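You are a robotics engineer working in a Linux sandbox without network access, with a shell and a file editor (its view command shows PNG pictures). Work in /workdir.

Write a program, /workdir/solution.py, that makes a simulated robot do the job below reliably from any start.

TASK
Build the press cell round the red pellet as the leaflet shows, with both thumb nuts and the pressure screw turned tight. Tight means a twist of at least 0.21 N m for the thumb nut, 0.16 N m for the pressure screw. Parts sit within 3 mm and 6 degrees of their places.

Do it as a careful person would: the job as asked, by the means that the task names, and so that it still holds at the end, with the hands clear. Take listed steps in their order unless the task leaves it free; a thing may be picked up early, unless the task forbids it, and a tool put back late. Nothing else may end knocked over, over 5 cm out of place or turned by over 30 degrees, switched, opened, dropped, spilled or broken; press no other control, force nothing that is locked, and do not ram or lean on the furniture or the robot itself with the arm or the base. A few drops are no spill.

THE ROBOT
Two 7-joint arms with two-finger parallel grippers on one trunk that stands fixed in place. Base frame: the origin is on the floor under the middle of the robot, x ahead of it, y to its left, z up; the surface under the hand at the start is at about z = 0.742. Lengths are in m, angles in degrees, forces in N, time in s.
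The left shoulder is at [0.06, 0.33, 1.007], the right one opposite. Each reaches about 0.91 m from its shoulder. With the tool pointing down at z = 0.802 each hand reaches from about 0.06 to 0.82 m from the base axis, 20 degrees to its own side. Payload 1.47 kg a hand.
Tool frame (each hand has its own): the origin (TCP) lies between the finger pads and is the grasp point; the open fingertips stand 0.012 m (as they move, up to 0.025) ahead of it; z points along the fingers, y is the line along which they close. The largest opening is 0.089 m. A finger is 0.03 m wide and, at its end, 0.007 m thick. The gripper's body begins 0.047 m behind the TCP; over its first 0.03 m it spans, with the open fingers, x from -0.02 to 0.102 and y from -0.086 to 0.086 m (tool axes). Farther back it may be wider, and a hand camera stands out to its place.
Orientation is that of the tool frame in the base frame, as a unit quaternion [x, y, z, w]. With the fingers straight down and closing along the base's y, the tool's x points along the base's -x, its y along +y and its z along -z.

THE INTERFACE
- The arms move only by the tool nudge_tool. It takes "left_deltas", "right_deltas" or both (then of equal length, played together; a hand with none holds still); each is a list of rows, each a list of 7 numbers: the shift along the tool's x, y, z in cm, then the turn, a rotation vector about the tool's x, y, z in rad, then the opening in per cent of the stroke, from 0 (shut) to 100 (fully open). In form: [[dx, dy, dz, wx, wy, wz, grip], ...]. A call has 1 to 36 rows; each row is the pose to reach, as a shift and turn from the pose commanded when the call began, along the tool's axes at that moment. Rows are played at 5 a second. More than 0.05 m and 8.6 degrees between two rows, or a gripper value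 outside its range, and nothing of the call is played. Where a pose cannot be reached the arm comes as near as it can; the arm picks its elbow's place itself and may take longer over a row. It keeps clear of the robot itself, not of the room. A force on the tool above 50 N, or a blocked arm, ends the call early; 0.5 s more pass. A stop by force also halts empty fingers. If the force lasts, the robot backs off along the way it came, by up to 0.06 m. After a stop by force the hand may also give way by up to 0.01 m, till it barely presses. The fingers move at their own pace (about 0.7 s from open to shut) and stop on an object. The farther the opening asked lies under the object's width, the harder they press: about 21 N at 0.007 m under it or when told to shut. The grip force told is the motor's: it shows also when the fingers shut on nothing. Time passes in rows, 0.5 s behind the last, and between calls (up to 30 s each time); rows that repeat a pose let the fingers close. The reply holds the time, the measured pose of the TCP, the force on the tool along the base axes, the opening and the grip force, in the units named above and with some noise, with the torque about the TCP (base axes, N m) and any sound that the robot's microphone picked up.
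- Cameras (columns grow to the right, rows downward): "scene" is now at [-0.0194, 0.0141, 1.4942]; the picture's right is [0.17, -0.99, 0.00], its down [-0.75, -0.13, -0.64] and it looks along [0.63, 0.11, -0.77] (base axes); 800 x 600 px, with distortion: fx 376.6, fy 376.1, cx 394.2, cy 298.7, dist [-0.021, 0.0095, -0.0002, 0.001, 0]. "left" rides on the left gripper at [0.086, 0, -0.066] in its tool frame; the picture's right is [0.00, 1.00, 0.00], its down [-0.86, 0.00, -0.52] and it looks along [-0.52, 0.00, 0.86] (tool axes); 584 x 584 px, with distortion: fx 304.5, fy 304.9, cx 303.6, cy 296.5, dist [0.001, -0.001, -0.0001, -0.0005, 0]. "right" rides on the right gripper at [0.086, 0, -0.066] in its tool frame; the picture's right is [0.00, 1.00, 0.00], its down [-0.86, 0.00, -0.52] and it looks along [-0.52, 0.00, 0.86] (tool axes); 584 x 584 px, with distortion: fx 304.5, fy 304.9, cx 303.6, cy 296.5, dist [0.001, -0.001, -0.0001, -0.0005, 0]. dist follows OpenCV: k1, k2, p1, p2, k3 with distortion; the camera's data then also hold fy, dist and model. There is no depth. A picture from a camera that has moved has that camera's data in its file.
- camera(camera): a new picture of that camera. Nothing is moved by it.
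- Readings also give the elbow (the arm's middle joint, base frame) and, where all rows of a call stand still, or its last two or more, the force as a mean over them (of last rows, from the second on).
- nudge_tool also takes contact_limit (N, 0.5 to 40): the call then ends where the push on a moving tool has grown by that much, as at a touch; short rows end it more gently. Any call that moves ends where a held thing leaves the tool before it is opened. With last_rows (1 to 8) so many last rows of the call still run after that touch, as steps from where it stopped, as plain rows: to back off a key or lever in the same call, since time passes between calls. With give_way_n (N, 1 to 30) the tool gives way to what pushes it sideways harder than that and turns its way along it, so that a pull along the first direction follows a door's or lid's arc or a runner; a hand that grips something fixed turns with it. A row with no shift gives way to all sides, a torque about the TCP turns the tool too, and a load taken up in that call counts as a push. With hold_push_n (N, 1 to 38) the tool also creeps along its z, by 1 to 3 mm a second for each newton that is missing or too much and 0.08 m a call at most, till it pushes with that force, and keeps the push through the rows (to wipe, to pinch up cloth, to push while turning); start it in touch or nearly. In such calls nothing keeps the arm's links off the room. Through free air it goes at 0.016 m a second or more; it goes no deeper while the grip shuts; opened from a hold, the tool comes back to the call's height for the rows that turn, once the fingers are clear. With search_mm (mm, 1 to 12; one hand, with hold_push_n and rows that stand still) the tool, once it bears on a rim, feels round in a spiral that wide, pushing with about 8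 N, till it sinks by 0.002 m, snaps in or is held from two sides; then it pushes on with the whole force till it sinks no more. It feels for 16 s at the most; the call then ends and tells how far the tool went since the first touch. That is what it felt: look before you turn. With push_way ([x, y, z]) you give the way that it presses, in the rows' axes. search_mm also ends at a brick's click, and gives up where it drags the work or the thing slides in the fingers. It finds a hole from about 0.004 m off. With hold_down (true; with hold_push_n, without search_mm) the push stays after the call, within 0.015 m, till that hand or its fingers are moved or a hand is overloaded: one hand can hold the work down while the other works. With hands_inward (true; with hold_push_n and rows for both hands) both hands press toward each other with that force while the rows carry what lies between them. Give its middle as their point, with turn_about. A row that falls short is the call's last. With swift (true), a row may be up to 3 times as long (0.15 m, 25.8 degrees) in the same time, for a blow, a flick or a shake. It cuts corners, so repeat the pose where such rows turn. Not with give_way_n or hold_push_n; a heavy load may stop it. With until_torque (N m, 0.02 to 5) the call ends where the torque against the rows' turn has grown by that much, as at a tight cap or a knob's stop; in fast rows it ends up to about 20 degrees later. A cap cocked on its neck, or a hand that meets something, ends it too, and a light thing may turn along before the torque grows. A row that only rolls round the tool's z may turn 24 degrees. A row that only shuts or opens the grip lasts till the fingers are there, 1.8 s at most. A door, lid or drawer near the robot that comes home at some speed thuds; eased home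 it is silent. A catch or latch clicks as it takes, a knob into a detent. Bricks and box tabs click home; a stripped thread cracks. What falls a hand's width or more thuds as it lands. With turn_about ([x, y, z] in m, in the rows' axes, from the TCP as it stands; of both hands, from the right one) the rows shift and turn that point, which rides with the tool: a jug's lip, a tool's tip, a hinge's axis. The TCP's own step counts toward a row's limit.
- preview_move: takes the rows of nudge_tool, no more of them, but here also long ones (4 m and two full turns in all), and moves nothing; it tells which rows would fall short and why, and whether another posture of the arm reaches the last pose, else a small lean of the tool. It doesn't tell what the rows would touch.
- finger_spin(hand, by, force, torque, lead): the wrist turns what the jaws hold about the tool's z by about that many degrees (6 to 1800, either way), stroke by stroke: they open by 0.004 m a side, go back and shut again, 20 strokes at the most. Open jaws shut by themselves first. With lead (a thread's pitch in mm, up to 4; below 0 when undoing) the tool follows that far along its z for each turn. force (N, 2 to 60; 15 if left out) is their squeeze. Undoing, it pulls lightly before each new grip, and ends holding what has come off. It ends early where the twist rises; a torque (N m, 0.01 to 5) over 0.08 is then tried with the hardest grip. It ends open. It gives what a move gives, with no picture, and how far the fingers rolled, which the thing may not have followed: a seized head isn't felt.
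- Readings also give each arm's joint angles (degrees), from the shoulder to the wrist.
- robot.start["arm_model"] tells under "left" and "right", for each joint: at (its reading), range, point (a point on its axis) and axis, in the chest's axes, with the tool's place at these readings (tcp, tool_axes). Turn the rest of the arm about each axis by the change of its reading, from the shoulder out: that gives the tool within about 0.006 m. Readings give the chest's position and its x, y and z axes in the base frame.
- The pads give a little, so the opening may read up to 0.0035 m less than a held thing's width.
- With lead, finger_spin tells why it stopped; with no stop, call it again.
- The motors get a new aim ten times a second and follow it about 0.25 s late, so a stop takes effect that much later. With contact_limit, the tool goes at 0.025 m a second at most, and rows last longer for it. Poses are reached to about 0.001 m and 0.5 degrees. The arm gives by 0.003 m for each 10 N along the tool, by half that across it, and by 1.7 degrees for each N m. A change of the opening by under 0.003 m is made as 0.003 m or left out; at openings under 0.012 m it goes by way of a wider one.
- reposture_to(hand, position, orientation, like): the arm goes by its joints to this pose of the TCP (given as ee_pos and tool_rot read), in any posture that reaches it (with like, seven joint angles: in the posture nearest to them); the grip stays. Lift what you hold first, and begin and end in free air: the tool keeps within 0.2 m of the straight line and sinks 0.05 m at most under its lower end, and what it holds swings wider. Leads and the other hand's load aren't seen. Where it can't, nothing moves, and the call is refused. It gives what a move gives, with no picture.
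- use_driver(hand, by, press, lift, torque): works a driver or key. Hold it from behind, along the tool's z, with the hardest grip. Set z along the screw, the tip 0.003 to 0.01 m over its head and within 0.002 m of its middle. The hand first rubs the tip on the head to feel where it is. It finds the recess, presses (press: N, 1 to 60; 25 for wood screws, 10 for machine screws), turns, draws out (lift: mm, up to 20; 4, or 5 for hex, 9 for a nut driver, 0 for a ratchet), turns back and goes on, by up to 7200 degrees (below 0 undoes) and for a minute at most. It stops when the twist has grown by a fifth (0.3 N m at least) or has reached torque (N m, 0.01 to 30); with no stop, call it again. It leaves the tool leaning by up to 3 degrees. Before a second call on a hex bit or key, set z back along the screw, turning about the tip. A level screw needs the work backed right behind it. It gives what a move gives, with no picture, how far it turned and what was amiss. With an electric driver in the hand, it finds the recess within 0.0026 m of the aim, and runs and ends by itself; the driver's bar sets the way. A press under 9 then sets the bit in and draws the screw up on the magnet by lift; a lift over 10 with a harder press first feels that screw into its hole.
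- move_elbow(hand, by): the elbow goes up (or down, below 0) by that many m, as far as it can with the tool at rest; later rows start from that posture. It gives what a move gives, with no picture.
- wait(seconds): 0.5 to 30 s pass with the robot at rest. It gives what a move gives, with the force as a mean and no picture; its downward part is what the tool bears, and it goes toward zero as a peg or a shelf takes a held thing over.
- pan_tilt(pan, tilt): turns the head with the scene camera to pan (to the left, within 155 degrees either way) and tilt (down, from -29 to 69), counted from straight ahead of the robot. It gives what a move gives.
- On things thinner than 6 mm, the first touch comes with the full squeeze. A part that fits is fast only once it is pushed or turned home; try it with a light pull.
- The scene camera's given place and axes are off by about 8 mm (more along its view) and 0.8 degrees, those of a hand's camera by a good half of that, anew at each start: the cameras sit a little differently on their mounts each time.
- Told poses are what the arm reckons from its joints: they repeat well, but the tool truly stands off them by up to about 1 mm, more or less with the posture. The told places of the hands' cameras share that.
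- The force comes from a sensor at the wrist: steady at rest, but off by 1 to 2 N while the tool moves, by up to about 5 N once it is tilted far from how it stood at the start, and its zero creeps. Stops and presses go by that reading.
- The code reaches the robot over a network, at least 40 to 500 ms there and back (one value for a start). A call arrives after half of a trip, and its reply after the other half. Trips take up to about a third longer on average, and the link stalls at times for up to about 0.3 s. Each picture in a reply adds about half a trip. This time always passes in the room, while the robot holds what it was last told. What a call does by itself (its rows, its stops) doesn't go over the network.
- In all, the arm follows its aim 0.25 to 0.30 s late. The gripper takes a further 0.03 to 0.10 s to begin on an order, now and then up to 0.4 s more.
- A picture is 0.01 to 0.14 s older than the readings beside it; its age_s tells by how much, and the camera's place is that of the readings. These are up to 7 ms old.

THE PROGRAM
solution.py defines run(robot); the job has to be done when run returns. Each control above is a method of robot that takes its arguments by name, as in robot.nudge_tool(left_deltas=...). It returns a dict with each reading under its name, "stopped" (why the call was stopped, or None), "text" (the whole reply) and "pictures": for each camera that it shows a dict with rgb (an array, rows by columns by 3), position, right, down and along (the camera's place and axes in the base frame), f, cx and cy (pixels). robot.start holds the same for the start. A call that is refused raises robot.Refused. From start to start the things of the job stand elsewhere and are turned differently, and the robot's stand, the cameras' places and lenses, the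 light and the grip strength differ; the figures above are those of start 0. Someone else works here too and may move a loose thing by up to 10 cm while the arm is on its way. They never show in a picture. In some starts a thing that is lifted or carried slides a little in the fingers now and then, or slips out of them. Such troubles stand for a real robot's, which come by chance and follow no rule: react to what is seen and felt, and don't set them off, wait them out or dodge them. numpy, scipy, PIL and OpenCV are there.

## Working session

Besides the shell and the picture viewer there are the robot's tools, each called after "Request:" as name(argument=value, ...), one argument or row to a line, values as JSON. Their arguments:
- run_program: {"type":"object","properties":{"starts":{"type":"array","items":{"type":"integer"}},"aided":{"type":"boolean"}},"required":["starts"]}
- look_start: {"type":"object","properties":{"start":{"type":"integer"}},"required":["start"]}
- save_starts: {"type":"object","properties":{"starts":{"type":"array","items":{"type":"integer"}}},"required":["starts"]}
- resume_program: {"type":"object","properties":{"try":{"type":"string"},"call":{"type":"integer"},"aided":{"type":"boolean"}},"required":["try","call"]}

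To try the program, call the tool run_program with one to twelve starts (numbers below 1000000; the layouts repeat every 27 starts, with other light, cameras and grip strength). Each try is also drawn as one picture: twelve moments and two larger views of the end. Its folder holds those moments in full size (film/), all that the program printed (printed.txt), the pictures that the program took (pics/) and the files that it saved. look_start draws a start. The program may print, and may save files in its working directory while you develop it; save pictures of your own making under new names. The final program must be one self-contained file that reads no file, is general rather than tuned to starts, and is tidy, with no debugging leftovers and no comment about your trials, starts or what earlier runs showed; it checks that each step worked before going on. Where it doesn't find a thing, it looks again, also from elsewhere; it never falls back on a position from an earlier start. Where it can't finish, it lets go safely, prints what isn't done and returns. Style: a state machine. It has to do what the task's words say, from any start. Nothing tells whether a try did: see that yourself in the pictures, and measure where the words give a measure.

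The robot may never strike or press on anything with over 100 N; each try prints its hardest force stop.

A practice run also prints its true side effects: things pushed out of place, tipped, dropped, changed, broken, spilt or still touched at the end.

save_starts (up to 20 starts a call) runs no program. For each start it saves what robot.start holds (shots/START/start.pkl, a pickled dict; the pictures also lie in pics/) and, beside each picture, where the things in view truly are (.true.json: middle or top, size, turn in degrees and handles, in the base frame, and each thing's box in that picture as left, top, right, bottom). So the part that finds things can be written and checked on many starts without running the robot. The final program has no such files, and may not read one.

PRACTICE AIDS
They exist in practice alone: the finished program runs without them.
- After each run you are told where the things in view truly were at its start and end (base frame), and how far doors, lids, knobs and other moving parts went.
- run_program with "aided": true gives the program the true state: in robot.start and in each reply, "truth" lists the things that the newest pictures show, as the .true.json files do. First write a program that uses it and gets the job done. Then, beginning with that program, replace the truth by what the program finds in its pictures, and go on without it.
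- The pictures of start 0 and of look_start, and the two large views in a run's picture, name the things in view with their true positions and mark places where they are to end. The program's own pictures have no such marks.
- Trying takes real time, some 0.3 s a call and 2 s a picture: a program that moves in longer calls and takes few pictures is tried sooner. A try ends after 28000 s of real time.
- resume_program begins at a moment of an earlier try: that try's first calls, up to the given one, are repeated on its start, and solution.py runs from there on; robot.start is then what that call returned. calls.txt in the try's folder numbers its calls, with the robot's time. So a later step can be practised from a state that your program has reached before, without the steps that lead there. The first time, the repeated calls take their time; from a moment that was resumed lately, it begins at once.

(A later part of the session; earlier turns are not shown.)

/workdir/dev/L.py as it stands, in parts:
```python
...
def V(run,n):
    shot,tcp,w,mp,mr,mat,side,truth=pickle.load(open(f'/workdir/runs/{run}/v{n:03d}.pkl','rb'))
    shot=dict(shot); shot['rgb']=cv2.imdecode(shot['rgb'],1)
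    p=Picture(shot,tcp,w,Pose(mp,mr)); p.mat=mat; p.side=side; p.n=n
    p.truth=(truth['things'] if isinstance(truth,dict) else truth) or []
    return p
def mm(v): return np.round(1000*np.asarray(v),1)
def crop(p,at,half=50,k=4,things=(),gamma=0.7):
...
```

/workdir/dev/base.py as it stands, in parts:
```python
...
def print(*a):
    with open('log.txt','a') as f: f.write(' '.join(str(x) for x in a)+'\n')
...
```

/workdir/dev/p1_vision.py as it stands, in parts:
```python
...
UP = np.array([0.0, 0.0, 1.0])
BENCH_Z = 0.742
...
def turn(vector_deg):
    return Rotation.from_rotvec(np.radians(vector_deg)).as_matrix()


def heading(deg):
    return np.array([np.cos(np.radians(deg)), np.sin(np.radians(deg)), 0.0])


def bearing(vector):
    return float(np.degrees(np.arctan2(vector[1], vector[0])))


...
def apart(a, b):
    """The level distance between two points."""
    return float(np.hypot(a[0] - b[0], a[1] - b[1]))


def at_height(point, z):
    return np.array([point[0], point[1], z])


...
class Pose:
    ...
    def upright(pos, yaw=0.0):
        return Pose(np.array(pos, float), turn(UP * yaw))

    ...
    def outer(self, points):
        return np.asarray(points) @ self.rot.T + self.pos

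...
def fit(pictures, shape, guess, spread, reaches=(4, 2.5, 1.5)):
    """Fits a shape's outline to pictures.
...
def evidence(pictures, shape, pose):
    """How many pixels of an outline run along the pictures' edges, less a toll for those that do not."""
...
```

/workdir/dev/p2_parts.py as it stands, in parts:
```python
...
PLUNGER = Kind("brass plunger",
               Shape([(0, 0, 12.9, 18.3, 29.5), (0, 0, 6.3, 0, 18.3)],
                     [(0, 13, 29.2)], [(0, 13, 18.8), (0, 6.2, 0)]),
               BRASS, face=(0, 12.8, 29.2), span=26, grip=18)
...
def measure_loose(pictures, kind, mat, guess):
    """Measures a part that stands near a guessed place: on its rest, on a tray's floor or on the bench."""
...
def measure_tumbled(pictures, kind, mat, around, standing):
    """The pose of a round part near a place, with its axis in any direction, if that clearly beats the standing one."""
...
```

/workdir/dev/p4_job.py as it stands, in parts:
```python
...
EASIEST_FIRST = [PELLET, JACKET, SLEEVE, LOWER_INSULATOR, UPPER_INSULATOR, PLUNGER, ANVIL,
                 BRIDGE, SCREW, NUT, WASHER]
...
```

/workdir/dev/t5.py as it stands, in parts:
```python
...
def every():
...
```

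```bash
cd /workdir; cat dev/p9_dev.py; cat dev/e_force.py; cat dev/build.py; cat dev/L.py dev/S.py; cat dev/tl.sh
```

```text
# ===================== DEV ONLY =====================
import pickle as _pk, sys as _sys, time as _time, traceback as _tb
np.set_printoptions(suppress=True, linewidth=250)
_S = dict(n=0, calls=0, job=None, t=0)
def _log(*a):
    with open('log.txt', 'a') as f: f.write(' '.join(str(x) for x in a) + '\n')
def _mm(v, d=1): return np.round(1000 * np.asarray(v), d)
class _Robot:
    def __init__(s, r): s._r = r; s.start = r.start; s.Refused = r.Refused
    def __getattr__(s, name):
        f = getattr(s._r, name)
        def call(**kw):
            r = f(**kw); _S['calls'] += 1; _S['t'] = r.get('t', _S['t'])
            if 'truth' in r: _S['truth'] = r['truth']
            if name == 'camera': return r
            side = kw.get('hand') or ('left' if 'left_deltas' in kw else 'right')
            rows = kw.get(side + '_deltas'); opts = {k: v for k, v in kw.items() if 'deltas' not in k and k not in ('hand', 'orientation', 'like')}
            if side + '_ee_pos' not in r: return r
            rot = Rotation.from_quat(r[side + '_tool_rot']).as_matrix(); lean, yaw = lean_and_yaw(rot)
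            _log(f"    c{_S['calls']} t{r['t']:.0f} {side[0]} {name if not rows else len(rows)}", opts or '', _mm(r[side + '_ee_pos']), f"yaw{yaw:.1f}", np.round(lean[:2], 1), 'F', r[side + '_contact_force'], 'Mz', r[side + '_ft_torque'][2], 'w', round(1000 * r[side + '_grip_width'], 1), r[side + '_grip_force'], 'j', np.round(r[side + '_joint angles']).astype(int).tolist() if len(rows or []) > 8 or not rows else '', (r['stopped'] or '').split(';')[0].replace('the force on the tool changed by as much as was asked','touch'))
            for l in r['text'].split('\n'):
                if not any(l.startswith(k) for k in ('t:', 'left_', 'right_', 'chest', 'head', 'truth')) and l.strip() and 'joints allow' not in l and 'changed by as much' not in l and 'commanded pose now' not in l: _log('      |', l[:400])
            return r
        return call
_look = Arm.look
def _look2(s):
    cam = s.robot.camera; got = {}
    def spy(**kw):
        r = cam(**kw); got['shot'] = r['pictures'][s.side]; return r
    s.robot.camera = spy
    try: p = _look(s)
    finally: del s.robot.camera
    _S['n'] += 1; p.n = _S['n']
    shot = dict(got['shot']); shot['rgb'] = cv2.imencode('.png', shot['rgb'])[1]
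    _pk.dump((shot, s.pose.pos, s.width, s.mount.pos, s.mount.rot, s.mat, s.side, _S.get('truth')), open(f"v{p.n:03d}.pkl", 'wb'))
    _log(f"    pic {p.n} (c{_S['calls']})")
    return p
Arm.look = _look2
def _name(shape): return next((k.name for k in globals().values() if isinstance(k, Kind) and k.shape is shape), 'other')
_fit = fit
def fit(pictures, shape, guess, spread, *a, **k):
    m = _fit(pictures, shape, guess, spread, *a, **k)
    if _sys._getframe(1).f_code.co_name not in ('spot', 'measure_held', 'match', '<genexpr>'):
        d = guess.inverse() @ m.pose
        _log('  FIT', _name(shape), [p.n for p in pictures], _mm(m.pose.pos), f'yaw{m.pose.yaw:.1f} tilt{m.pose.tilt:.1f}', 'd', _mm(d.pos), np.round(Rotation.from_matrix(d.rot).as_rotvec(degrees=True), 1), f'score {m.score:.2f} share {m.share:.2f}')
    return m
_spot = spot
def spot(picture, kind, *a, **k):
    f = _spot(picture, kind, *a, **k); _log('  SPOT', kind.name, [_mm(p.pos[:2], 0).astype(int).tolist() for p in f]); return f
_cal = calibrate
def calibrate(ps):
    m, q = _cal(ps); _log('  CAL', _mm(m.pos - CAMERA_MOUNT.pos), round(q, 2)); return m, q
def _wrap(name):
    f = getattr(Job, name)
    def g(s, *a):
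        _log(f"{name.upper()} {s.todo[0].kind.name if s.todo else ''} c{_S['calls']} t{_S['t']:.0f}", *a)
        try: _pk.dump(_freeze(s), open(f"s{_S['calls']:04d}_{name}.pkl", 'wb'))
        except Exception as e: _log('freeze failed', e)
        if STOP_AT and (name, len(LEAFLET) - len(s.todo)) == STOP_AT: raise SystemExit
        r = f(s, *a)
        if s.held is not None and name == 'lift': _log('  held', _mm(s.held.pos), np.round(Rotation.from_matrix(s.held.rot @ DOWN).as_rotvec(degrees=True), 1))
        return r
    g.__name__ = name; setattr(Job, name, g)
def _enc(v):
    if isinstance(v, Pose): return {'P': (v.pos, v.rot)}
    if isinstance(v, Step): return {'S': LEAFLET.index(v)}
    if isinstance(v, Kind): return {'K': v.name}
    if isinstance(v, (list, tuple)): return type(v)(_enc(x) for x in v)
    return v
def _dec(v):
    if type(v) is dict and len(v) == 1:
        if 'P' in v: return Pose(*v['P'])
        if 'S' in v: return LEAFLET[v['S']]
        if 'K' in v: return next(k for k in globals().values() if isinstance(k, Kind) and k.name == v['K'])
    if isinstance(v, (list, tuple)): return type(v)(_dec(x) for x in v)
    return v
def _freeze(j):
    return ({k: _enc(v) for k, v in j.__dict__.items() if k not in ('robot', 'arms', 'visits')}, {s: {k: _enc(getattr(a, k)) for k in ('mount', 'mat', 'opening', 'load')} for s, a in j.arms.items()})
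_mh = measure_held
def measure_held(p, kind, held):
    m = _mh(p, kind, held); h = p.tool.inverse() @ m.pose
    tr = _S.get('truth'); tr = (tr['things'] if isinstance(tr, dict) else tr) or []
    tt = [(_mm(p.tool.inner(t['centre']) + [0, 0, t['size'][2] / 2]), t['tilt']) for t in tr if kind.name in t['name'] and np.linalg.norm(t['centre'] - p.tool.pos) < 0.055]
    _log('  HOLD', kind.name, p.n, 'was', _mm(held.pos), 'moved', _mm(h.pos - held.pos), 'lean %.1f->%.1f' % (lean_of(held), lean_of(h)), 'score %.2f' % m.score, 'true', *tt)
    return m
_ms = measure_seated
def measure_seated(ps, kind, place, rise):
    m = _ms(ps, kind, place, rise)
    _log('  SEATED', kind.name, [p.n for p in ps], _mm(m.pose.pos), f'yaw{m.pose.yaw:.1f}', 'miss', _mm(place.inner(m.pose.pos)), f'score {m.score:.2f} share {m.share:.2f}')
    return m
def _true(kind, near):
    tr = _S.get('truth'); tr = (tr['things'] if isinstance(tr, dict) else tr) or []
    c = [t for t in tr if kind.name in t['name']]
    if not c: return None
    t = min(c, key=lambda t: apart(t['centre'], near)); return _mm(t['centre']).tolist(), t['tilt']
_mt = measure_tumbled
def measure_tumbled(ps, kind, mat, around, standing):
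    m = _mt(ps, kind, mat, around, standing)
    if m: _log('  TUMBLED', kind.name, [p.n for p in ps], _mm(m.outer(kind.height / 2 * UP)), f'tilt {m.tilt:.0f} toward {bearing(m.rot[:, 2]):.0f} score {evidence(ps, kind.solid, m):.0f}', 'true', _true(kind, around))
    else: _log('  TUMBLED', kind.name, [p.n for p in ps], _mm(standing.pos), f'tilt 0 toward 0 score 0', 'true', _true(kind, around))
    return m
_ml = measure_loose
def measure_loose(ps, kind, mat, guess):
    m = _ml(ps, kind, mat, guess)
    _log('  LOOSE', kind.name, [p.n for p in ps], _mm(m.pose.pos), f'yaw{m.pose.yaw:.1f} score {m.score:.2f}', 'true', _true(kind, guess.pos))
    return m
_sc = spot_colour
def spot_colour(picture, kind, *a, **k):
    f = _sc(picture, kind, *a, **k); _log('  BLOBS', kind.name, [_mm(p.pos[:2], 0).astype(int).tolist() for p in f]); return f
_ps = pellet_share
def pellet_share(*a):
    v = _ps(*a); _log('  SEATED red pellet share %.2f' % v); return v
_feel = Arm.feel
def _feel2(s, *a, **k):
    j = _S['job']; inseat = _sys._getframe(1).f_code.co_name == 'seat'
    if inseat: e0 = _mm(j.aim.inner((s.pose @ j.held).pos)[:2])
    r = _feel(s, *a, **k)
    if inseat:
        P = j.aim.inverse() @ s.pose @ j.held
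        _log('  TRY', j.step.kind.name, 'off', e0, _mm(P.pos[:2]), 'yaw %.1f tilt %.1f' % (P.yaw, P.tilt), 'touch', r, 'h %.1f' % (1000 * j.height()), 'stop', round(1000 * j.step.stop, 1))
    return r
Arm.feel = _feel2
for _n in STATES:
    if hasattr(Job, _n): _wrap(_n)
def run(robot):
    job = _S['job'] = Job(_Robot(robot)); t0 = _time.process_time()
    if RESUME:
        name, (d, arms) = RESUME[0], _pk.loads(RESUME[1])
        job.__dict__.update({k: _dec(v) for k, v in d.items()})
        for s, a in arms.items(): job.arms[s].__dict__.update({k: _dec(v) for k, v in a.items()})
        job.prepare = getattr(job, name)
    try:
        if EXPERIMENT: EXPERIMENT(job)
        else: job.run()
    except SystemExit: pass
    except Exception: _log(_tb.format_exc()); print(_tb.format_exc()[-600:])
    _log('END', _S['calls'], 'calls', _S['n'], 'pics', 't', _S['t'], 'cpu', round(_time.process_time() - t0))

_carry = Job.carry
_rng = None; _drops = Counter()
DROPS = {PLUNGER: 2, WASHER: 1, NUT: 2, SCREW: 3}
def carry(s):
    global _rng
    if _rng is None: _rng = np.random.default_rng(int(abs(s.robot.start['left_ee_pos'][0]) * 1e4) + 1)
    kind, arm = s.step.kind, s.arm
    if _drops[len(s.todo)] < DROPS.get(kind, 0) and arm.pose.pos[2] < 0.86 and s.aim is None:
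        _drops[len(s.todo)] += 1; s.visits.clear()
        h = _rng.uniform(0.02, 0.11); tilt = _rng.uniform(10, 45) * _rng.choice([1, 1, -0.4])
        if kind is NUT: tilt = _rng.uniform(35, 60)
        arm.shift(h * UP); arm.move(arm.pose @ Pose(np.zeros(3), turn([0, tilt, 0])))
        arm.jaws(kind.span + 0.012); arm.move(arm.stance(at_height(arm.pose.pos, 0.935), arm.yaw))
        _log('FORCED drop', kind.name, round(h * 1000), round(tilt))
        raise Slipped
    return _carry(s)
Job.carry = carry
"""build.py [final] [stop=state:index] [resume=runs/X/s0123_state.pkl] [exp=file]"""
import sys,os
a=dict(x.split('=') if '=' in x else (x,1) for x in sys.argv[1:])
s=''.join(open(f'/workdir/dev/{f}.py').read() for f in ('p1_vision','p2_parts','p3_arm','p4_job'))
if 'final' not in a:
    st=a.get('stop'); st=(st.split(':')[0],int(st.split(':')[1])) if st else None
    r=a.get('resume'); r=(os.path.basename(r)[6:-4],open(r,'rb').read()) if r else None
    s+=f"\nSTOP_AT={st!r}\nRESUME={r!r}\nEXPERIMENT=None\nSTATES='run_down lift prepare find_frame draw_frame find_part grasp carry seat search tighten release inspect lost set_down grasp_tumbled review withdraw give_up centre regrip dismiss'.split()\n"
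    s+=open('/workdir/dev/p9_dev.py').read()
    if 'exp' in a: s+=open(a['exp']).read()
open('/workdir/solution.py','w').write(s); compile(s,'solution.py','exec')
import sys;sys.path.insert(0,'/workdir/dev')
exec(''.join(open(f'/workdir/dev/{f}.py').read() for f in ('p1_vision','p2_parts','p3_arm','p4_job')))
import pickle,time,json,glob,os,re
from mont import mont
np.set_printoptions(suppress=True,linewidth=220,precision=2)
def V(run,n):
    shot,tcp,w,mp,mr,mat,side,truth=pickle.load(open(f'/workdir/runs/{run}/v{n:03d}.pkl','rb'))
    shot=dict(shot); shot['rgb']=cv2.imdecode(shot['rgb'],1)
    p=Picture(shot,tcp,w,Pose(mp,mr)); p.mat=mat; p.side=side; p.n=n
    p.truth=(truth['things'] if isinstance(truth,dict) else truth) or []
    return p
def mm(v): return np.round(1000*np.asarray(v),1)
def crop(p,at,half=50,k=4,things=(),gamma=0.7):
    u=np.round(p.project(np.array(at))).astype(int)
    im=np.pad(p.rgb,((300,300),(300,300),(0,0)))[u[1]+300-half:u[1]+300+half,u[0]+300-half:u[0]+300+half,::-1]
    im=cv2.resize((255*(im/255.)**gamma).astype(np.uint8),None,fx=k,fy=k,interpolation=cv2.INTER_CUBIC)
    for shape,pose in things:
        pts=pose.outer(shape.outline(pose.inner(p.camera.pos))[0]); pts=pts[p.shows(pts)]
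        for q in (p.project(pts)-u+half+0.5)*k-0.5: cv2.circle(im,tuple(np.round(q).astype(int).tolist()),1,(255,0,255),-1)
    return np.ascontiguousarray(im[::-1,::-1])
from L import *
def dec(v):
    if type(v) is dict and len(v) == 1:
        if 'P' in v: return Pose(*v['P'])
        if 'S' in v: return LEAFLET[v['S']]
        if 'K' in v: return next(k for k in globals().values() if isinstance(k, Kind) and k.name == v['K'])
    if isinstance(v, (list, tuple)): return type(v)(dec(x) for x in v)
    return v
class R: start={f'{s}_{k}':v for s in ('left','right') for k,v in dict(ee_pos=[.5,0,1],tool_rot=[0,1,0,0],grip_width=.08,ft_torque=[0,0,0]).items()}
def J(f):
    d,arms=pickle.load(open('/workdir/runs/'+f,'rb')); j=Job(R); j.__dict__.update({k:dec(v) for k,v in d.items()})
    for s,a in arms.items(): j.arms[s].__dict__.update({k:dec(v) for k,v in a.items()})
    return j
#!/bin/bash
# tl.sh run : the story of the tumbled parts
awk '/^FORCED|^LOST/{on=1} /^CARRY/{if(on&&!skip){print; on=0}} on' runs/$1/log.txt | grep -E "^FORCED|^GRASP_T|^SET_DOWN|TUMBLED|^DISM|^LIFT|^CARRY|^GIVE|force on|blocked|short|Trace|Error" | sed -E 's/^(GRASP_TUMBLED|SET_DOWN|LIFT|DISMISS).* (c[0-9]+) t.*/>\1 \2/; s/^  TUMBLED [a-z ]*\[([0-9]+), [0-9]+\] \[.*\] tilt ([0-9]+) toward (-?[0-9]+) score ([-0-9.]+) true \(?\[?([-0-9]*)(.0)?,? ?([-0-9]*)[^]]*\]?,? ?([0-9]*)\)?/  p\1 tilt \2 (\8 at \5,\7) s\4/' | tr '\n' '@' | sed 's/@>/ >/g' | tr '@' '\n' | cut -c1-${2:-175}
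```

```bash
cd /workdir; cp -r dev dev_bak4; python3 dev/build.py final; wc solution.py; grep -n -E "pic 7[0-9] |TUMBLED|LOOSE|DISMISS|BLOBS|SPOT brass" runs/027_start32/log.txt | sed -n 1,80p | cut -c1-200
```

```text
 1490  8726 71690 solution.py
61:  SPOT brass plunger [[688, 284]]
69:  LOOSE white insulator [15, 16] [565.6 348.6 745.7] yaw0.0 score 0.86 true ([566.0, 349.0, 753.0], 0)
142:  SPOT brass plunger [[688, 285]]
149:  LOOSE steel anvil [27, 28] [628.6 409.7 745.7] yaw0.0 score 0.53 true ([629.0, 410.0, 759.0], 0)
204:  SPOT brass plunger [[688, 284]]
210:  LOOSE beige sleeve [36, 37] [564.2 287.  745.7] yaw0.0 score 0.81 true ([565.0, 287.0, 763.0], 0)
261:  SPOT brass plunger [[689, 284]]
267:  LOOSE blue jacket [45, 46] [690.6 408.4 745.7] yaw0.0 score 0.92 true ([691.0, 409.0, 758.0], 0)
319:  SPOT brass plunger [[688, 285]]
325:  LOOSE red pellet [54, 55] [627.7 347.3 745.7] yaw0.0 score 0.83 true ([628.0, 348.0, 751.0], 0)
374:  SPOT brass plunger [[689, 284]]
380:  LOOSE brass plunger [63, 64] [688.2 284.4 745.7] yaw0.0 score 0.71 true ([689.0, 285.0, 761.0], 0)
406:  SPOT brass plunger [[688, 307]]
407:  BLOBS brass plunger [[692, 318]]
414:  LOOSE brass plunger [67, 68] [690.2 311.8 733. ] yaw0.0 score 0.33 true ([690.0, 314.0, 761.0], 180)
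439:  TUMBLED brass plunger [67, 68] [690.2 314.2 760.3] tilt 180 toward 34 score 208 true ([690.0, 314.0, 761.0], 180)
440:GRASP_TUMBLED brass plunger c262 t467
453:  SPOT brass plunger [[689, 308]]
454:  BLOBS brass plunger [[690, 317]]
457:    pic 70 (c274)
459:    pic 71 (c276)
460:  LOOSE brass plunger [70, 71] [688.5 311.4 735.9] yaw0.0 score 0.33 true ([690.0, 314.0, 761.0], 180)
485:  TUMBLED brass plunger [70, 71] [690.4 313.9 761.3] tilt 178 toward 101 score 217 true ([690.0, 314.0, 761.0], 180)
486:GRASP_TUMBLED brass plunger c276 t501
509:    pic 72 (c297)
511:  SPOT brass plunger []
512:  BLOBS brass plunger [[551, 289]]
516:    pic 73 (c300)
518:    pic 74 (c302)
519:  LOOSE brass plunger [73, 74] [551.8 286.  745.7] yaw0.0 score 0.02 true ([547.0, 289.0, 757.0], 70)
544:  TUMBLED brass plunger [73, 74] [551.8 286.  745.7] tilt 0 toward 0 score 0 true ([547.0, 289.0, 757.0], 70)
545:DISMISS brass plunger c302 t567
549:    pic 75 (c305)
551:  SPOT brass plunger []
552:  BLOBS brass plunger [[551, 289]]
554:    pic 76 (c307)
556:  SPOT brass plunger []
557:  BLOBS brass plunger [[553, 290]]
559:    pic 77 (c309)
561:  SPOT brass plunger []
562:  BLOBS brass plunger [[552, 289]]
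565:    pic 78 (c312)
567:  SPOT brass plunger []
568:  BLOBS brass plunger [[552, 292]]
570:    pic 79 (c314)
572:  SPOT brass plunger []
573:  BLOBS brass plunger []
578:  SPOT brass plunger []
579:  BLOBS brass plunger [[555, 286]]
583:  SPOT brass plunger [[572, -58]]
584:  BLOBS brass plunger [[578, -60]]
591:  LOOSE brass plunger [82, 83] [568.8 -59.2 745.7] yaw0.0 score -0.05 true ([547.0, 289.0, 757.0], 70)
616:  TUMBLED brass plunger [82, 83] [589.6 -65.2 748.3] tilt 38 toward -176 score 163 true ([547.0, 289.0, 757.0], 70)
617:GRASP_TUMBLED brass plunger c324 t603
643:  SPOT brass plunger [[573, 345]]
644:  BLOBS brass plunger [[574, 349], [551, 287]]
650:  LOOSE brass plunger [85, 86] [574.2 349.  732.4] yaw0.0 score 0.62 true ([547.0, 289.0, 757.0], 70)
675:  TUMBLED brass plunger [85, 86] [574.2 349.  732.4] tilt 0 toward 0 score 0 true ([547.0, 289.0, 757.0], 70)
700:  SPOT brass plunger [[573, 329]]
701:  BLOBS brass plunger [[573, 332], [552, 287]]
708:  LOOSE brass plunger [89, 90] [574.4 331.4 732.5] yaw0.0 score 0.66 true ([547.0, 289.0, 757.0], 70)
733:  TUMBLED brass plunger [89, 90] [574.4 331.4 732.5] tilt 0 toward 0 score 0 true ([547.0, 289.0, 757.0], 70)
```

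Request:
run_program(
  starts=[100,101,102,103],
)

```text
start 100: the program ran to its end; ended at 1188 s after 522 calls; force stops 0; side effects: none; picture: runs/028_start100/film.png
truly, at the start (base frame, m): press cell frame middle [0.618, 0.108, 0.809], turned -16.0 degrees; white insulator middle [0.578, 0.296, 0.753], turned -86.0 degrees; steel anvil middle [0.636, 0.362, 0.759], turned -86.0 degrees; beige sleeve middle [0.582, 0.235, 0.763], turned -86.0 degrees; blue jacket middle [0.698, 0.366, 0.758], turned -86.0 degrees; red pellet middle [0.64, 0.3, 0.751], turned -86.0 degrees; brass plunger middle [0.706, 0.243, 0.761], turned -86.0 degrees; black insulator middle [0.574, 0.358, 0.753], turned -86.0 degrees; blue bridge middle [0.696, -0.18, 0.755], turned -95.0 degrees; thick washer middle [0.64, -0.112, 0.755], turned -95.0 degrees; thick washer middle [0.634, -0.174, 0.755], turned -95.0 degrees; thumb nut middle [0.582, -0.107, 0.753], turned 85.0 degrees; thumb nut middle [0.577, -0.169, 0.753], turned 85.0 degrees; pressure screw middle [0.629, -0.236, 0.771], turned 85.0 degrees; white clamp tray middle [0.636, -0.174, 0.753], turned -95.0 degrees; grey piston tray middle [0.64, 0.3, 0.75], turned -86.0 degrees
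truly, at the end (base frame, m): press cell frame middle [0.487, 0.049, 0.809], turned 34.0 degrees; white insulator middle [0.487, 0.049, 0.761], turned -101.0 degrees; beige sleeve middle [0.487, 0.049, 0.792], turned -102.0 degrees; blue jacket middle [0.487, 0.049, 0.791], turned -102.0 degrees; black insulator middle [0.488, 0.049, 0.832], turned -123.0 degrees; blue bridge middle [0.486, 0.049, 0.857], turned -146.0 degrees; thumb nut middle [0.429, 0.01, 0.871], turned 41.0 degrees; thumb nut middle [0.544, 0.089, 0.871], turned 110.0 degrees; pressure screw middle [0.486, 0.049, 0.865], turned 124.0 degrees; grey piston tray middle [0.64, 0.3, 0.75], turned -86.0 degrees; towel middle [0.575, 0.632, 0.759], its own corners [[0.536, 0.559, 0.743], [0.499, 0.655, 0.743], [0.546, 0.778, 0.743], [0.709, 0.601, 0.743]], 34% lying open; blue lab t-shirt middle [0.485, -0.721, 0.781], its own corners (two of the hem, then the upper outer ends) [[0.621, -0.765, 0.742], [0.485, -0.739, 0.741], [0.571, -0.644, 0.743], [0.555, -0.8, 0.741]], the middle of its top edge [0.345, -0.712, 0.749], 13% lying open; white clamp tray middle [0.636, -0.174, 0.753], turned -95.0 degrees

start 101: the program ran to its end; ended at 1224 s after 512 calls; force stops 0; side effects: none; picture: runs/028_start101/film.png
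truly, at the start (base frame, m): press cell frame middle [0.637, 0.076, 0.809], turned 142.0 degrees; white insulator middle [0.623, 0.313, 0.753], turned -95.0 degrees; steel anvil middle [0.69, 0.369, 0.759], turned -95.0 degrees; beige sleeve middle [0.617, 0.251, 0.763], turned -95.0 degrees; blue jacket middle [0.752, 0.363, 0.758], turned -95.0 degrees; red pellet middle [0.685, 0.307, 0.751], turned -95.0 degrees; brass plunger middle [0.741, 0.24, 0.761], turned -95.0 degrees; black insulator middle [0.629, 0.375, 0.753], turned -95.0 degrees; blue bridge middle [0.752, -0.154, 0.755], turned -85.0 degrees; thick washer middle [0.684, -0.098, 0.755], turned -85.0 degrees; thick washer middle [0.69, -0.16, 0.755], turned -85.0 degrees; thumb nut middle [0.627, -0.103, 0.753], turned 95.0 degrees; thumb nut middle [0.632, -0.165, 0.753], turned 95.0 degrees; pressure screw middle [0.696, -0.222, 0.771], turned 95.0 degrees; blue lab t-shirt middle [0.536, -0.721, 0.781], its own corners (two of the hem, then the upper outer ends) [[0.672, -0.765, 0.742], [0.535, -0.739, 0.741], [0.622, -0.644, 0.743], [0.605, -0.8, 0.741]], the middle of its top edge [0.396, -0.712, 0.749], 13% lying open; grey piston tray middle [0.685, 0.307, 0.75], turned -95.0 degrees
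truly, at the end (base frame, m): press cell frame middle [0.49, 0.044, 0.809], turned -150.0 degrees; white insulator middle [0.49, 0.044, 0.761], turned -107.0 degrees; beige sleeve middle [0.49, 0.044, 0.792], turned -105.0 degrees; blue jacket middle [0.491, 0.043, 0.791], turned -109.0 degrees; black insulator middle [0.49, 0.044, 0.832], turned -133.0 degrees; blue bridge middle [0.49, 0.044, 0.857], turned -150.0 degrees; thumb nut middle [0.55, 0.079, 0.871], turned 110.0 degrees; thumb nut middle [0.429, 0.008, 0.871], turned 46.0 degrees; pressure screw middle [0.49, 0.044, 0.865], turned 134.0 degrees; towel middle [0.625, 0.632, 0.759], its own corners [[0.586, 0.56, 0.743], [0.549, 0.655, 0.743], [0.596, 0.778, 0.743], [0.759, 0.601, 0.743]], 34% lying open; grey piston tray middle [0.685, 0.307, 0.75], turned -95.0 degrees; blue lab t-shirt middle [0.536, -0.721, 0.781], its own corners (two of the hem, then the upper outer ends) [[0.672, -0.765, 0.742], [0.535, -0.739, 0.741], [0.622, -0.644, 0.743], [0.605, -0.8, 0.741]], the middle of its top edge [0.396, -0.712, 0.749], 13% lying open; white clamp tray middle [0.692, -0.16, 0.753], turned -85.0 degrees

start 102: the program ran to its end; ended at 1459 s after 539 calls; force stops 0; side effects: none; picture: runs/028_start102/film.png
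truly, at the start (base frame, m): press cell frame middle [0.602, 0.103, 0.809], turned 34.0 degrees; white insulator middle [0.569, 0.305, 0.753], turned -88.0 degrees; steel anvil middle [0.628, 0.37, 0.759], turned -88.0 degrees; beige sleeve middle [0.571, 0.243, 0.763], turned -88.0 degrees; blue jacket middle [0.69, 0.372, 0.758], turned -88.0 degrees; red pellet middle [0.631, 0.308, 0.751], turned -88.0 degrees; brass plunger middle [0.695, 0.248, 0.761], turned -88.0 degrees; black insulator middle [0.566, 0.367, 0.753], turned -88.0 degrees; blue bridge middle [0.698, -0.176, 0.755], turned -85.0 degrees; thick washer middle [0.631, -0.12, 0.755], turned -85.0 degrees; thick washer middle [0.637, -0.182, 0.755], turned -85.0 degrees; thumb nut middle [0.573, -0.125, 0.753], turned 95.0 degrees; thumb nut middle [0.579, -0.187, 0.753], turned 95.0 degrees; pressure screw middle [0.642, -0.243, 0.771], turned 95.0 degrees; grey piston tray middle [0.631, 0.308, 0.75], turned -88.0 degrees; towel middle [0.575, 0.632, 0.759], its own corners [[0.536, 0.559, 0.743], [0.499, 0.655, 0.743], [0.546, 0.778, 0.743], [0.709, 0.601, 0.743]], 34% lying open
truly, at the end (base frame, m): press cell frame middle [0.487, 0.05, 0.809], turned 35.0 degrees; white insulator middle [0.487, 0.049, 0.761], turned -97.0 degrees; beige sleeve middle [0.487, 0.049, 0.792], turned -92.0 degrees; blue jacket middle [0.487, 0.05, 0.791], turned -104.0 degrees; black insulator middle [0.487, 0.049, 0.832], turned -126.0 degrees; blue bridge middle [0.487, 0.049, 0.857], turned -145.0 degrees; thumb nut middle [0.43, 0.009, 0.871], turned 113.0 degrees; thumb nut middle [0.544, 0.09, 0.871], turned 44.0 degrees; pressure screw middle [0.487, 0.049, 0.865], turned 128.0 degrees; grey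 piston tray middle [0.631, 0.308, 0.75], turned -88.0 degrees; towel middle [0.575, 0.632, 0.759], its own corners [[0.536, 0.559, 0.743], [0.499, 0.655, 0.743], [0.546, 0.778, 0.743], [0.709, 0.601, 0.743]], 34% lying open; blue lab t-shirt middle [0.485, -0.721, 0.781], its own corners (two of the hem, then the upper outer ends) [[0.621, -0.765, 0.742], [0.485, -0.739, 0.741], [0.571, -0.644, 0.743], [0.555, -0.8, 0.741]], the middle of its top edge [0.345, -0.712, 0.749], 13% lying open; white clamp tray middle [0.639, -0.181, 0.753], turned -85.0 degrees

start 103: the program ran to its end; ended at 1168 s after 505 calls; force stops 0; side effects: none; picture: runs/028_start103/film.png
truly, at the start (base frame, m): press cell frame middle [0.589, -0.055, 0.809], turned 163.0 degrees; white insulator middle [0.584, 0.199, 0.753], turned -91.0 degrees; steel anvil middle [0.648, 0.26, 0.759], turned -91.0 degrees; beige sleeve middle [0.583, 0.137, 0.763], turned -91.0 degrees; blue jacket middle [0.71, 0.258, 0.758], turned -91.0 degrees; red pellet middle [0.646, 0.198, 0.751], turned -91.0 degrees; brass plunger middle [0.707, 0.134, 0.761], turned -91.0 degrees; black insulator middle [0.586, 0.261, 0.753], turned -91.0 degrees; blue bridge middle [0.716, -0.26, 0.755], turned -89.0 degrees; thick washer middle [0.653, -0.2, 0.755], turned -89.0 degrees; thick washer middle [0.654, -0.262, 0.755], turned -89.0 degrees; thumb nut middle [0.595, -0.201, 0.753], turned 91.0 degrees; thumb nut middle [0.596, -0.263, 0.753], turned 91.0 degrees; pressure screw middle [0.655, -0.323, 0.771], turned 91.0 degrees; white clamp tray middle [0.656, -0.261, 0.753], turned -89.0 degrees; grey piston tray middle [0.646, 0.198, 0.75], turned -91.0 degrees
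truly, at the end (base frame, m): press cell frame middle [0.589, -0.055, 0.809], turned 163.0 degrees; white insulator middle [0.589, -0.055, 0.761], turned -153.0 degrees; beige sleeve middle [0.589, -0.055, 0.792], turned -134.0 degrees; blue jacket middle [0.589, -0.055, 0.791], turned -148.0 degrees; black insulator middle [0.589, -0.056, 0.832], turned -147.0 degrees; blue bridge middle [0.589, -0.055, 0.857], turned -17.0 degrees; thick washer middle [0.523, -0.034, 0.862], turned 28.0 degrees; thumb nut middle [0.656, -0.076, 0.871], turned 91.0 degrees; thumb nut middle [0.522, -0.035, 0.871], turned 35.0 degrees; pressure screw middle [0.589, -0.055, 0.865], turned 128.0 degrees; towel middle [0.575, 0.532, 0.759], its own corners [[0.536, 0.459, 0.743], [0.499, 0.555, 0.743], [0.546, 0.678, 0.743], [0.709, 0.501, 0.743]], 34% lying open; white clamp tray middle [0.656, -0.261, 0.753], turned -89.0 degrees; grey piston tray middle [0.646, 0.198, 0.75], turned -91.0 degrees; blue lab t-shirt middle [0.485, -0.821, 0.781], its own corners (two of the hem, then the upper outer ends) [[0.621, -0.865, 0.742], [0.485, -0.839, 0.741], [0.571, -0.744, 0.743], [0.555, -0.9, 0.741]], the middle of its top edge [0.345, -0.812, 0.749], 13% lying open
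```

View /workdir/runs/028_start100/film.png

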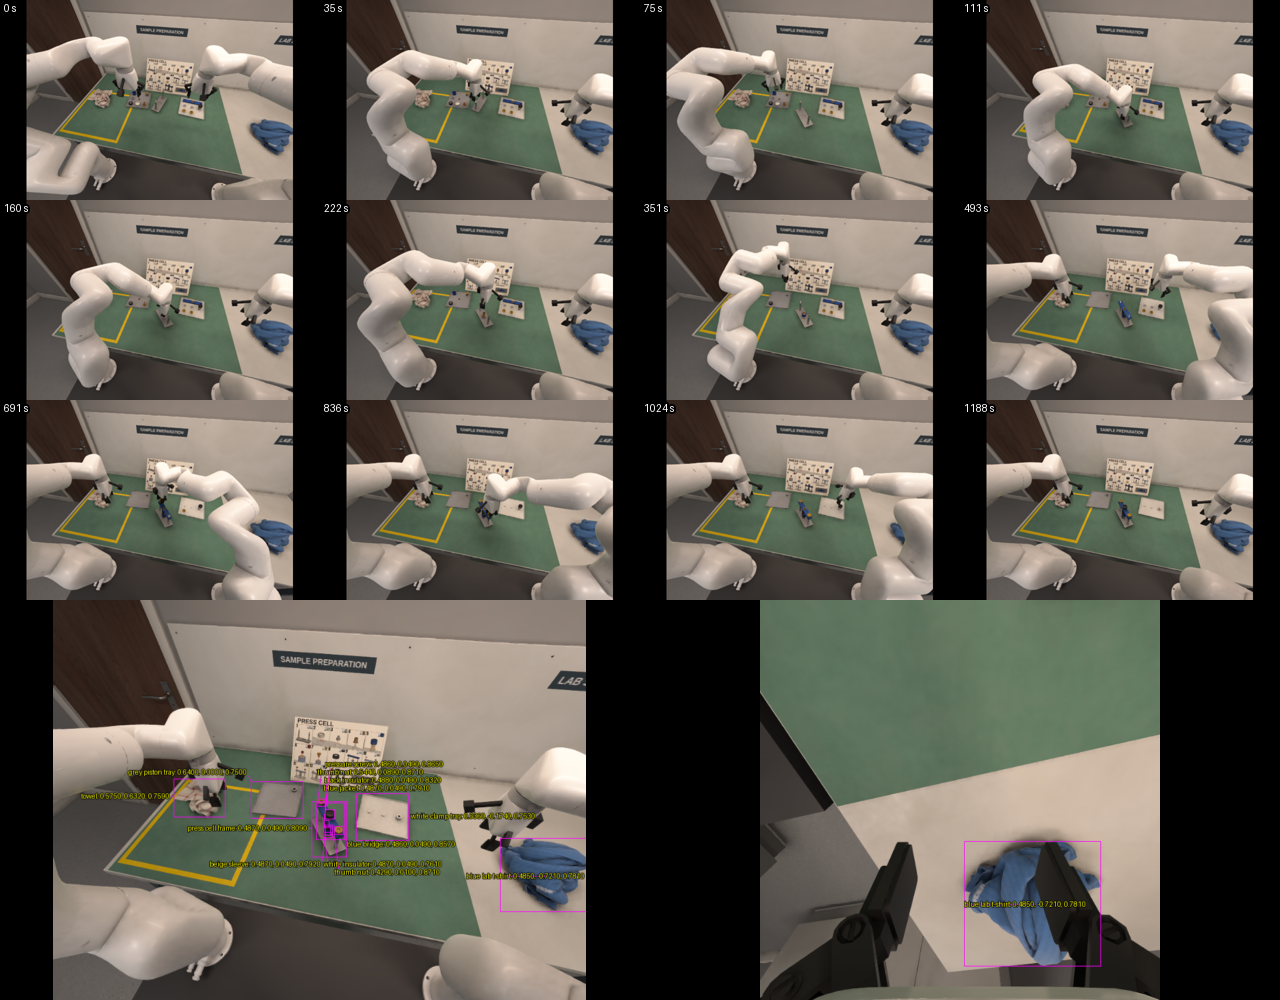

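```bash
cd /workdir; cat runs/028_start10*/printed.txt
```

```text
(no output)
```

```bash
cd /workdir/dev; cat > t20.py <<'E'
from S import *
ps=[V('027_start32',n) for n in (73,74)]
print([ (t['name'],t['centre'],t['tilt'],t.get('turn'),list(t)) for t in ps[0].truth if 'plunger' in t['name']])
import sys
kind=PLUNGER; shape=kind.solid
c=np.array([.547,.289,.757])
best=[]
for a in range(0,360,15):
    rot=turn(70*heading(a)); g=Pose(c-kind.height/2*rot[:,2],rot)
    m=fit(ps,shape,g,(6,6,6,20,20,0),(6,4,3,2,1.5))
    best.append((evidence(ps,shape,m.pose),a,m))
best.sort(key=lambda b:-b[0])
for e,a,m in best[:5]: print(round(e),a,mm(m.pose.outer(kind.height/2*UP)),round(m.pose.tilt),round(bearing(m.pose.rot[:,2])),round(m.score,2))
P=best[0][2].pose
cv2.imwrite('/tmp/a.png',np.vstack([np.hstack([crop(p,c,60,4,th) for p in ps]) for th in ([],[(shape,P)])]))
E
python3 t20.py; sed -n 519,544p ../runs/027_start32/log.txt | cut -c1-170
```

```text
[('brass plunger', [0.547, 0.289, 0.757], 70, None, ['name', 'centre', 'size', 'yaw', 'tilt', 'foot_top_z'])]
145 105 [547.5 288.4 756.4] 69 -6 0.26
142 90 [547.5 288.4 756.2] 69 -7 0.26
141 75 [547.5 288.3 756.6] 69 -7 0.27
-65 180 [546.3 290.4 753.3] 61 96 0.18
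-95 165 [545.8 289.1 756.7] 65 84 0.13
  LOOSE brass plunger [73, 74] [551.8 286.  745.7] yaw0.0 score 0.02 true ([547.0, 289.0, 757.0], 70)
  FIT other [73, 74] [552.  284.2 745.4] yaw0.2 tilt8.6 d [-1.4  3.7  1.6] [8.3 2.3 0. ] score -0.03 share 1.00
  FIT other [73, 74] [553.4 283.4 743.9] yaw0.7 tilt18.5 d [-0.   2.8 -1.8] [ 2.5 -0.9  0. ] score 0.02 share 1.00
  FIT other [73, 74] [547.5 280.4 748.3] yaw1.5 tilt20.5 d [-0.9 -1.8  2.2] [-2.2 -1.3 -0. ] score -0.12 share 1.00
  FIT other [73, 74] [536.1 284.5 746.7] yaw2.5 tilt22.0 d [-3.3 -0.7  0.3] [-0.3  5.   0. ] score -0.03 share 1.00
  FIT other [73, 74] [555.9 273.1 745.5] yaw6.9 tilt42.8 d [ 1.5  1.2 -2.3] [-5.6 -4.   0. ] score -0.02 share 1.00
  FIT other [73, 74] [558.2 277.6 741.9] yaw5.1 tilt32.8 d [-2.9  4.1 -3.5] [2.5 2.1 0. ] score 0.00 share 1.00
  FIT other [73, 74] [543.4 264.7 747.7] yaw-2.5 tilt42.1 d [-2.  -2.5 -1.7] [-5.9  4.  -0. ] score -0.03 share 1.00
  FIT other [73, 74] [550.7 262.3 752.6] yaw6.1 tilt62.2 d [ 0.4 -4.3  0.3] [-7.9 -2.6  0. ] score 0.04 share 1.00
  FIT other [73, 74] [539.  260.6 750.3] yaw-4.5 tilt62.6 d [-0.9 -3.4 -2.4] [-8.6  0.7  0. ] score 0.15 share 1.00
  FIT other [73, 74] [557.6 270.  752.3] yaw13.6 tilt56.9 d [ 1.7 -2.8  1.2] [-1.6 -3.2  0. ] score 0.03 share 1.00
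  FIT other [73, 74] [543.6 264.8 753.4] yaw-1.4 tilt74.5 d [-1.7 -3.4 -0.9] [-2.5  1.4 -0. ] score 0.17 share 1.00
  FIT other [73, 74] [534.9 265.3 749.2] yaw-20.3 tilt70.7 d [-3.5  2.4  0. ] [ 4.4  9.3 -0. ] score -0.03 share 1.00
  FIT other [73, 74] [553.4 268.1 749.1] yaw15.6 tilt66.3 d [1.3 2.4 1.4] [ 7.5 -4.6 -0. ] score -0.04 share 1.00
  FIT other [73, 74] [552.  267.6 753.1] yaw-2.0 tilt88.5 d [0.7 3.6 2.1] [1.5 2.  0. ] score 0.02 share 1.00
  FIT other [73, 74] [542.5 313.1 762.1] yaw3.3 tilt91.6 d [-2.9  5.3  0.4] [1.6 3.3 0. ] score 0.06 share 1.00
  FIT other [73, 74] [558.6 307.8 756.1] yaw-16.7 tilt90.7 d [ 0.7 -0.9  0.6] [ 0.2 -1.6  0. ] score 0.04 share 1.00
  FIT other [73, 74] [543.8 310.6 767.2] yaw-1.3 tilt105.9 d [-1.5  2.4  1. ] [-2.1 -1.3  0. ] score 0.21 share 1.00
  FIT other [73, 74] [535.3 308.1 770.4] yaw26.3 tilt108.0 d [-5.5  4.2  0.4] [-1.4  4.9 -0. ] score -0.09 share 1.00
  FIT other [73, 74] [551.2 311.9 764.4] yaw-17.6 tilt108.2 d [-3.   0.1  0.5] [1.4 4.  0. ] score 0.07 share 1.00
  FIT other [73, 74] [553.9 302.1 773.2] yaw-1.8 tilt139.7 d [ 0.5 -2.   1.2] [-4.2 -2.9  0. ] score -0.03 share 1.00
  FIT other [73, 74] [549.2 278.2 775.4] yaw-48.1 tilt148.0 d [-0.6 -0.6  0.5] [-3.5  2.  -0. ] score 0.02 share 1.00
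  FIT other [73, 74] [555.6 299.4 773.3] yaw-41.5 tilt135.7 d [-1.7 -1.8  0.8] [-4.7  8.7  0. ] score -0.00 share 1.00
  FIT other [73, 74] [551.3 286.7 773.2] yaw-0.3 tilt171.3 d [-2.   1.8  0.2] [7.  5.1 0. ] score 0.05 share 1.00
  FIT other [73, 74] [551.9 285.5 744.5] yaw0.0 tilt0.0 d [ 0.2 -0.5 -1.2] [0. 0. 0.] score -0.05 share 1.00
  TUMBLED brass plunger [73, 74] [551.8 286.  745.7] tilt 0 toward 0 score 0 true ([547.0, 289.0, 757.0], 70)
```

View /tmp/a.png

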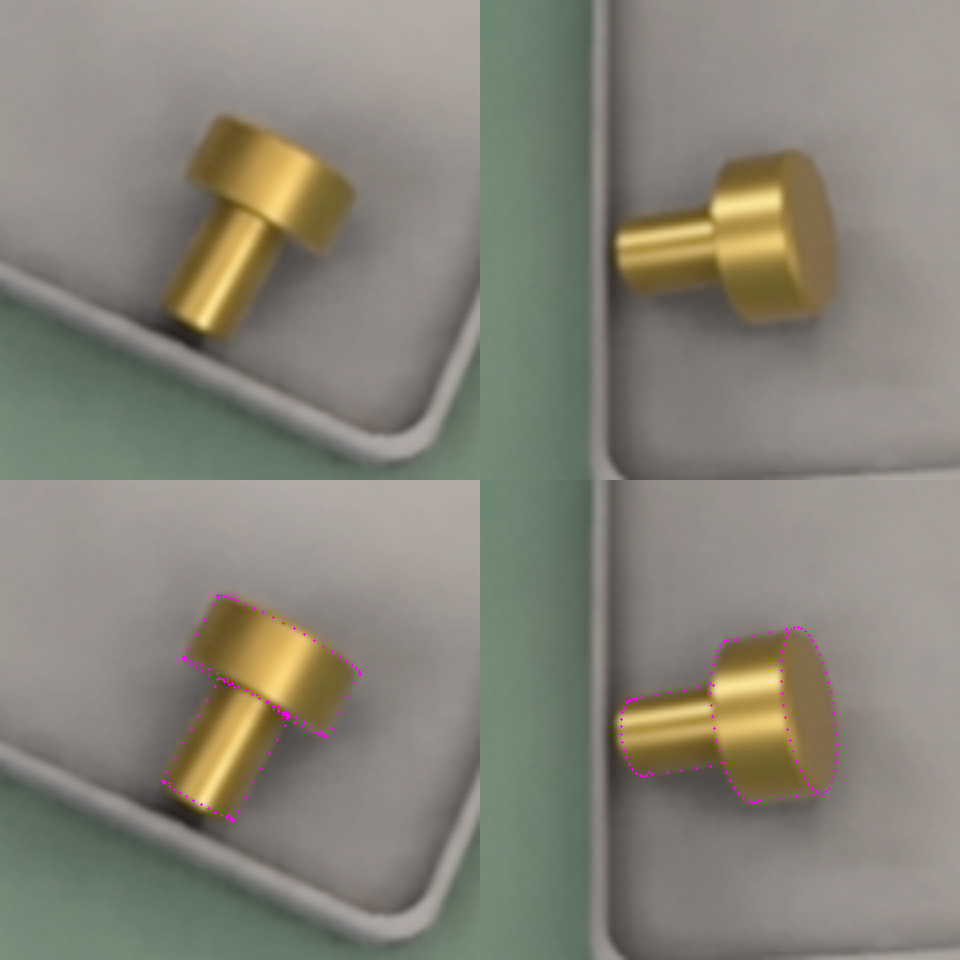

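```bash
cd /workdir/dev; cat t5.py; cat t9.py; cat t9b.py; nproc
```

```text
from t4 import *
from multiprocessing import Pool
cv2.setNumThreads(1)
def every():
    out=[(r,k.name,ns[1:],c,t) for r,k,ns,c,t in cases()]
    for f in sorted(glob.glob('/workdir/runs/02[4-9]*/log.txt')):
        for l in open(f):
            m=re.match(r'  TUMBLED (.*) \[(\d+), (\d+)\] \[(.*?)\] tilt (\d+).*true (.*)',l)
            if m:
                c=np.array([float(x) for x in m.group(4).split()])/1000
                tr=eval(m.group(6)); ok=tr and apart(np.array(tr[0])/1000,c)<0.015
                if not ok and 'washer' in l: continue
                if '025_start29' in f and int(m.group(2))>86: continue
                out.append((f.split('/')[3],m.group(1),[int(m.group(2)),int(m.group(3))],np.array(tr[0])/1000 if ok else c,tr[1] if ok else -1))
    return out
def one(e):
    run,name,ns,c,tilt=e; kind=next(k for k in EASIEST_FIRST if k.name==name)
    ps=[V(run,n) for n in ns]; mat=ps[0].mat; m=measure_tumbled(ps,kind,mat,c); up=measure_loose(ps,kind,mat,Pose.upright(at_height(c,BENCH_Z+kind.rest)))
    r=rough_score(ps,kind.solid,m.pose); dec=r>0.45 and m.score>up.score+(0 if 14<m.pose.tilt<150 else 0.15) and m.pose.tilt>5
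    t=min(tilt,180-tilt) if kind.reversible else tilt
    bad=dec!=(t>5) or (dec and abs(m.pose.tilt-t)>8)
    if bad or (t<=5 and t>=0 and m.pose.tilt>14 and m.score>up.score-0.08) or (t>5 and (r<0.55 or m.score<up.score+0.1)): return ' '.join(map(str,(run,name[-7:],ns[0],'true',tilt,'found %.0f'%m.pose.tilt,'%.2f/%.2f rough %.2f'%(m.score,up.score,r),'TUMBLED' if dec else '', 'WRONG' if bad else '')))
if __name__=='__main__':
    E=sorted(every(),key=lambda e:(e[1],e[4])); print(len(E))
    for l in Pool(2).imap(one,E):
        if l: print(l)
from t5 import *
import L
src=open('/workdir/dev/p2_parts.py').read(); a=src.index('def measure_tumbled('); b=src.index('def measure_seated')
code=src[a:b]; code=code[:code.index("    return max((fit")]+"    return [fit(pictures, shape, pose, (6, 6, 6, 20, 20, 0), (6, 4, 3, 2, 1.5)) for _, pose in guesses]\n"
g=dict(vars(L)); exec(code,g); allfits=g['measure_tumbled']
def det(ps,shape,pose):
    A=[];B=[];W=[]
    for p in ps:
        _,pix,nor,_=p.trace(shape,pose)
        if len(pix)<2: continue
        A.append(p.agreement(pix,nor)); B.append(np.max([p.agreement(pix+d*nor,nor) for d in (-1,0,1)],0))
        st=np.linalg.norm(np.diff(pix,axis=0,append=np.inf),axis=1); W.append(np.minimum(st,np.roll(st,1)).clip(0,6))
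    return (pose.tilt,pose.outer([0,0,0]),pose.rot,*(np.concatenate(x) if x else np.zeros(1) for x in (A,B,W)))
def one(e):
    run,name,ns,c,tilt=e; kind=next(k for k in EASIEST_FIRST if k.name==name)
    ps=[V(run,n) for n in ns]; mat=ps[0].mat
    up=measure_loose(ps,kind,mat,Pose.upright(at_height(c,BENCH_Z+kind.rest)))
    us=fit(ps,kind.solid,up.pose,(4,4,4,0,0,0))
    return e,up.score,det(ps,kind.solid,us.pose),[det(ps,kind.solid,m.pose) for m in allfits(ps,kind,mat,c)]
if __name__=='__main__':
    E=sorted(every(),key=lambda e:(e[1],e[4])); seen=set(); F=[]
    for e in E:
        k=(e[0],e[1],e[4],tuple(np.round(e[3]*300)))
        if sum(k==x for x in seen)<1 or e[4] in (180,): F.append(e)
        seen.add(k)
    print(len(F)); pickle.dump(Pool(2).map(one,F,1),open('/tmp/t9.pkl','wb'))
import pickle,numpy as np,sys
R=pickle.load(open('/tmp/t9.pkl','rb'))
REV=('washer','blue jacket','red pellet')
def report(name,f,verbose=False):
    up=[];tu=[];junk=[];wrong=[]
    for e,us,u,fits in R:
        t=e[4]; t=min(t,180-t) if e[1] in REV and t>=0 else t
        c=[x for x in fits if x[0]>10]
        b=max(c,key=f); d=(round(f(b)-f(u),2),round(f(b),2),e[1][-5:],e[2][0],t,round(b[0]))
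        if t<0: junk.append(d)
        elif t<=10: up.append(d)
        else:
            tu.append(d)
            bt=min(b[0],180-b[0]) if e[1] in REV else b[0]
            if abs(bt-t)>12: wrong.append(d)
    print('==',name); print(' up',[x[:1]+x[2:3]+x[5:] for x in sorted(up)[::-1][:9]]); print(' tu',[x[:1]+x[2:3]+x[4:5] for x in sorted(tu)[:10]]); print(' wrong',[x[2:] for x in wrong]); print(' abs tu',sorted(x[1] for x in tu)[:6],'junk',sorted(x[1] for x in junk)[::-1][:6])
report('plain',lambda x:float(x[3].mean()))
report('rough',lambda x:float(np.average(x[4],weights=x[5]+1e-9)))
for k in (0.15,0.3):
    report('sum plain w %.2f'%k,lambda x:float(((x[3]-k)*x[5]).sum()/100))
for k in (0.3,0.45):
    report('sum rough w %.2f'%k,lambda x:float(((x[4]-k)*x[5]).sum()/100))
2
```

```bash
cd /workdir/dev; cat > t21.py <<'E'
from t5 import *
import L
def dataset():
    E=sorted(every(),key=lambda e:(e[1],e[4])); seen=[]; F=[]
    for e in E:
        k=(e[0],e[1],e[4],tuple(np.round(e[3]*300)))
        if k not in seen: F.append(e)
        seen.append(k)
    return F
def one(e):
    run,name,ns,c,tilt=e; kind=next(k for k in EASIEST_FIRST if k.name==name)
    ps=[V(run,n) for n in ns]; mat=ps[0].mat
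    up=measure_loose(ps,kind,mat,Pose.upright(at_height(c,BENCH_Z+kind.rest)))
    m=measure_tumbled(ps,kind,mat,c+[0.004,-0.003,0],up.pose)
    t=min(tilt,180-tilt) if kind.reversible and tilt>=0 else tilt
    f=0 if m is None else (min(m.tilt,180-m.tilt) if kind.reversible else m.tilt)
    ok=(f<=8 if t<=8 else abs(f-t)<=10 and apart(m.outer(kind.height/2*UP),c)<0.004 if m else False)
    return ok,(run,name[-7:],ns[0],'true',t,'found %.0f'%f,'ev %.0f'%(evidence(ps,kind.solid,m) if m else 0),'up %.2f'%up.score)
if __name__=='__main__':
    F=dataset()
    if len(sys.argv)>1: F=[e for e in F if e[4]>8]
    t0=time.time(); R=Pool(2).map(one,F,1)
    print(len(F),'cases',sum(r[0] for r in R),'ok',round(time.time()-t0),'s')
    for ok,d in R:
        if not ok: print(*d)
E
timeout 570 python3 t21.py t
```

```text
77 cases 65 ok 63 s
025_start28 plunger 86 true 70 found 0 ev 0 up -0.03
027_start31 plunger 71 true 70 found 0 ev 0 up -0.07
027_start32 plunger 73 true 70 found 0 ev 0 up -0.02
025_start28 e screw 302 true 70 found 54 ev 41 up -0.18
025_start28 e screw 318 true 70 found 52 ev 109 up -0.25
023_start11 umb nut 84 true 32 found 1 ev 256 up 0.15
024_start26 washer 118 true 20 found 0 ev 0 up 0.74
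027_start33 washer 130 true 20 found 0 ev 0 up 0.60
027_start33 washer 126 true 21 found 0 ev 0 up 0.53
023_start3 washer 67 true 27 found 0 ev 0 up 0.55
026_start30 washer 109 true 31 found 0 ev 0 up 0.76
023_start8 washer 85 true 22 found 0 ev 0 up 0.47
```

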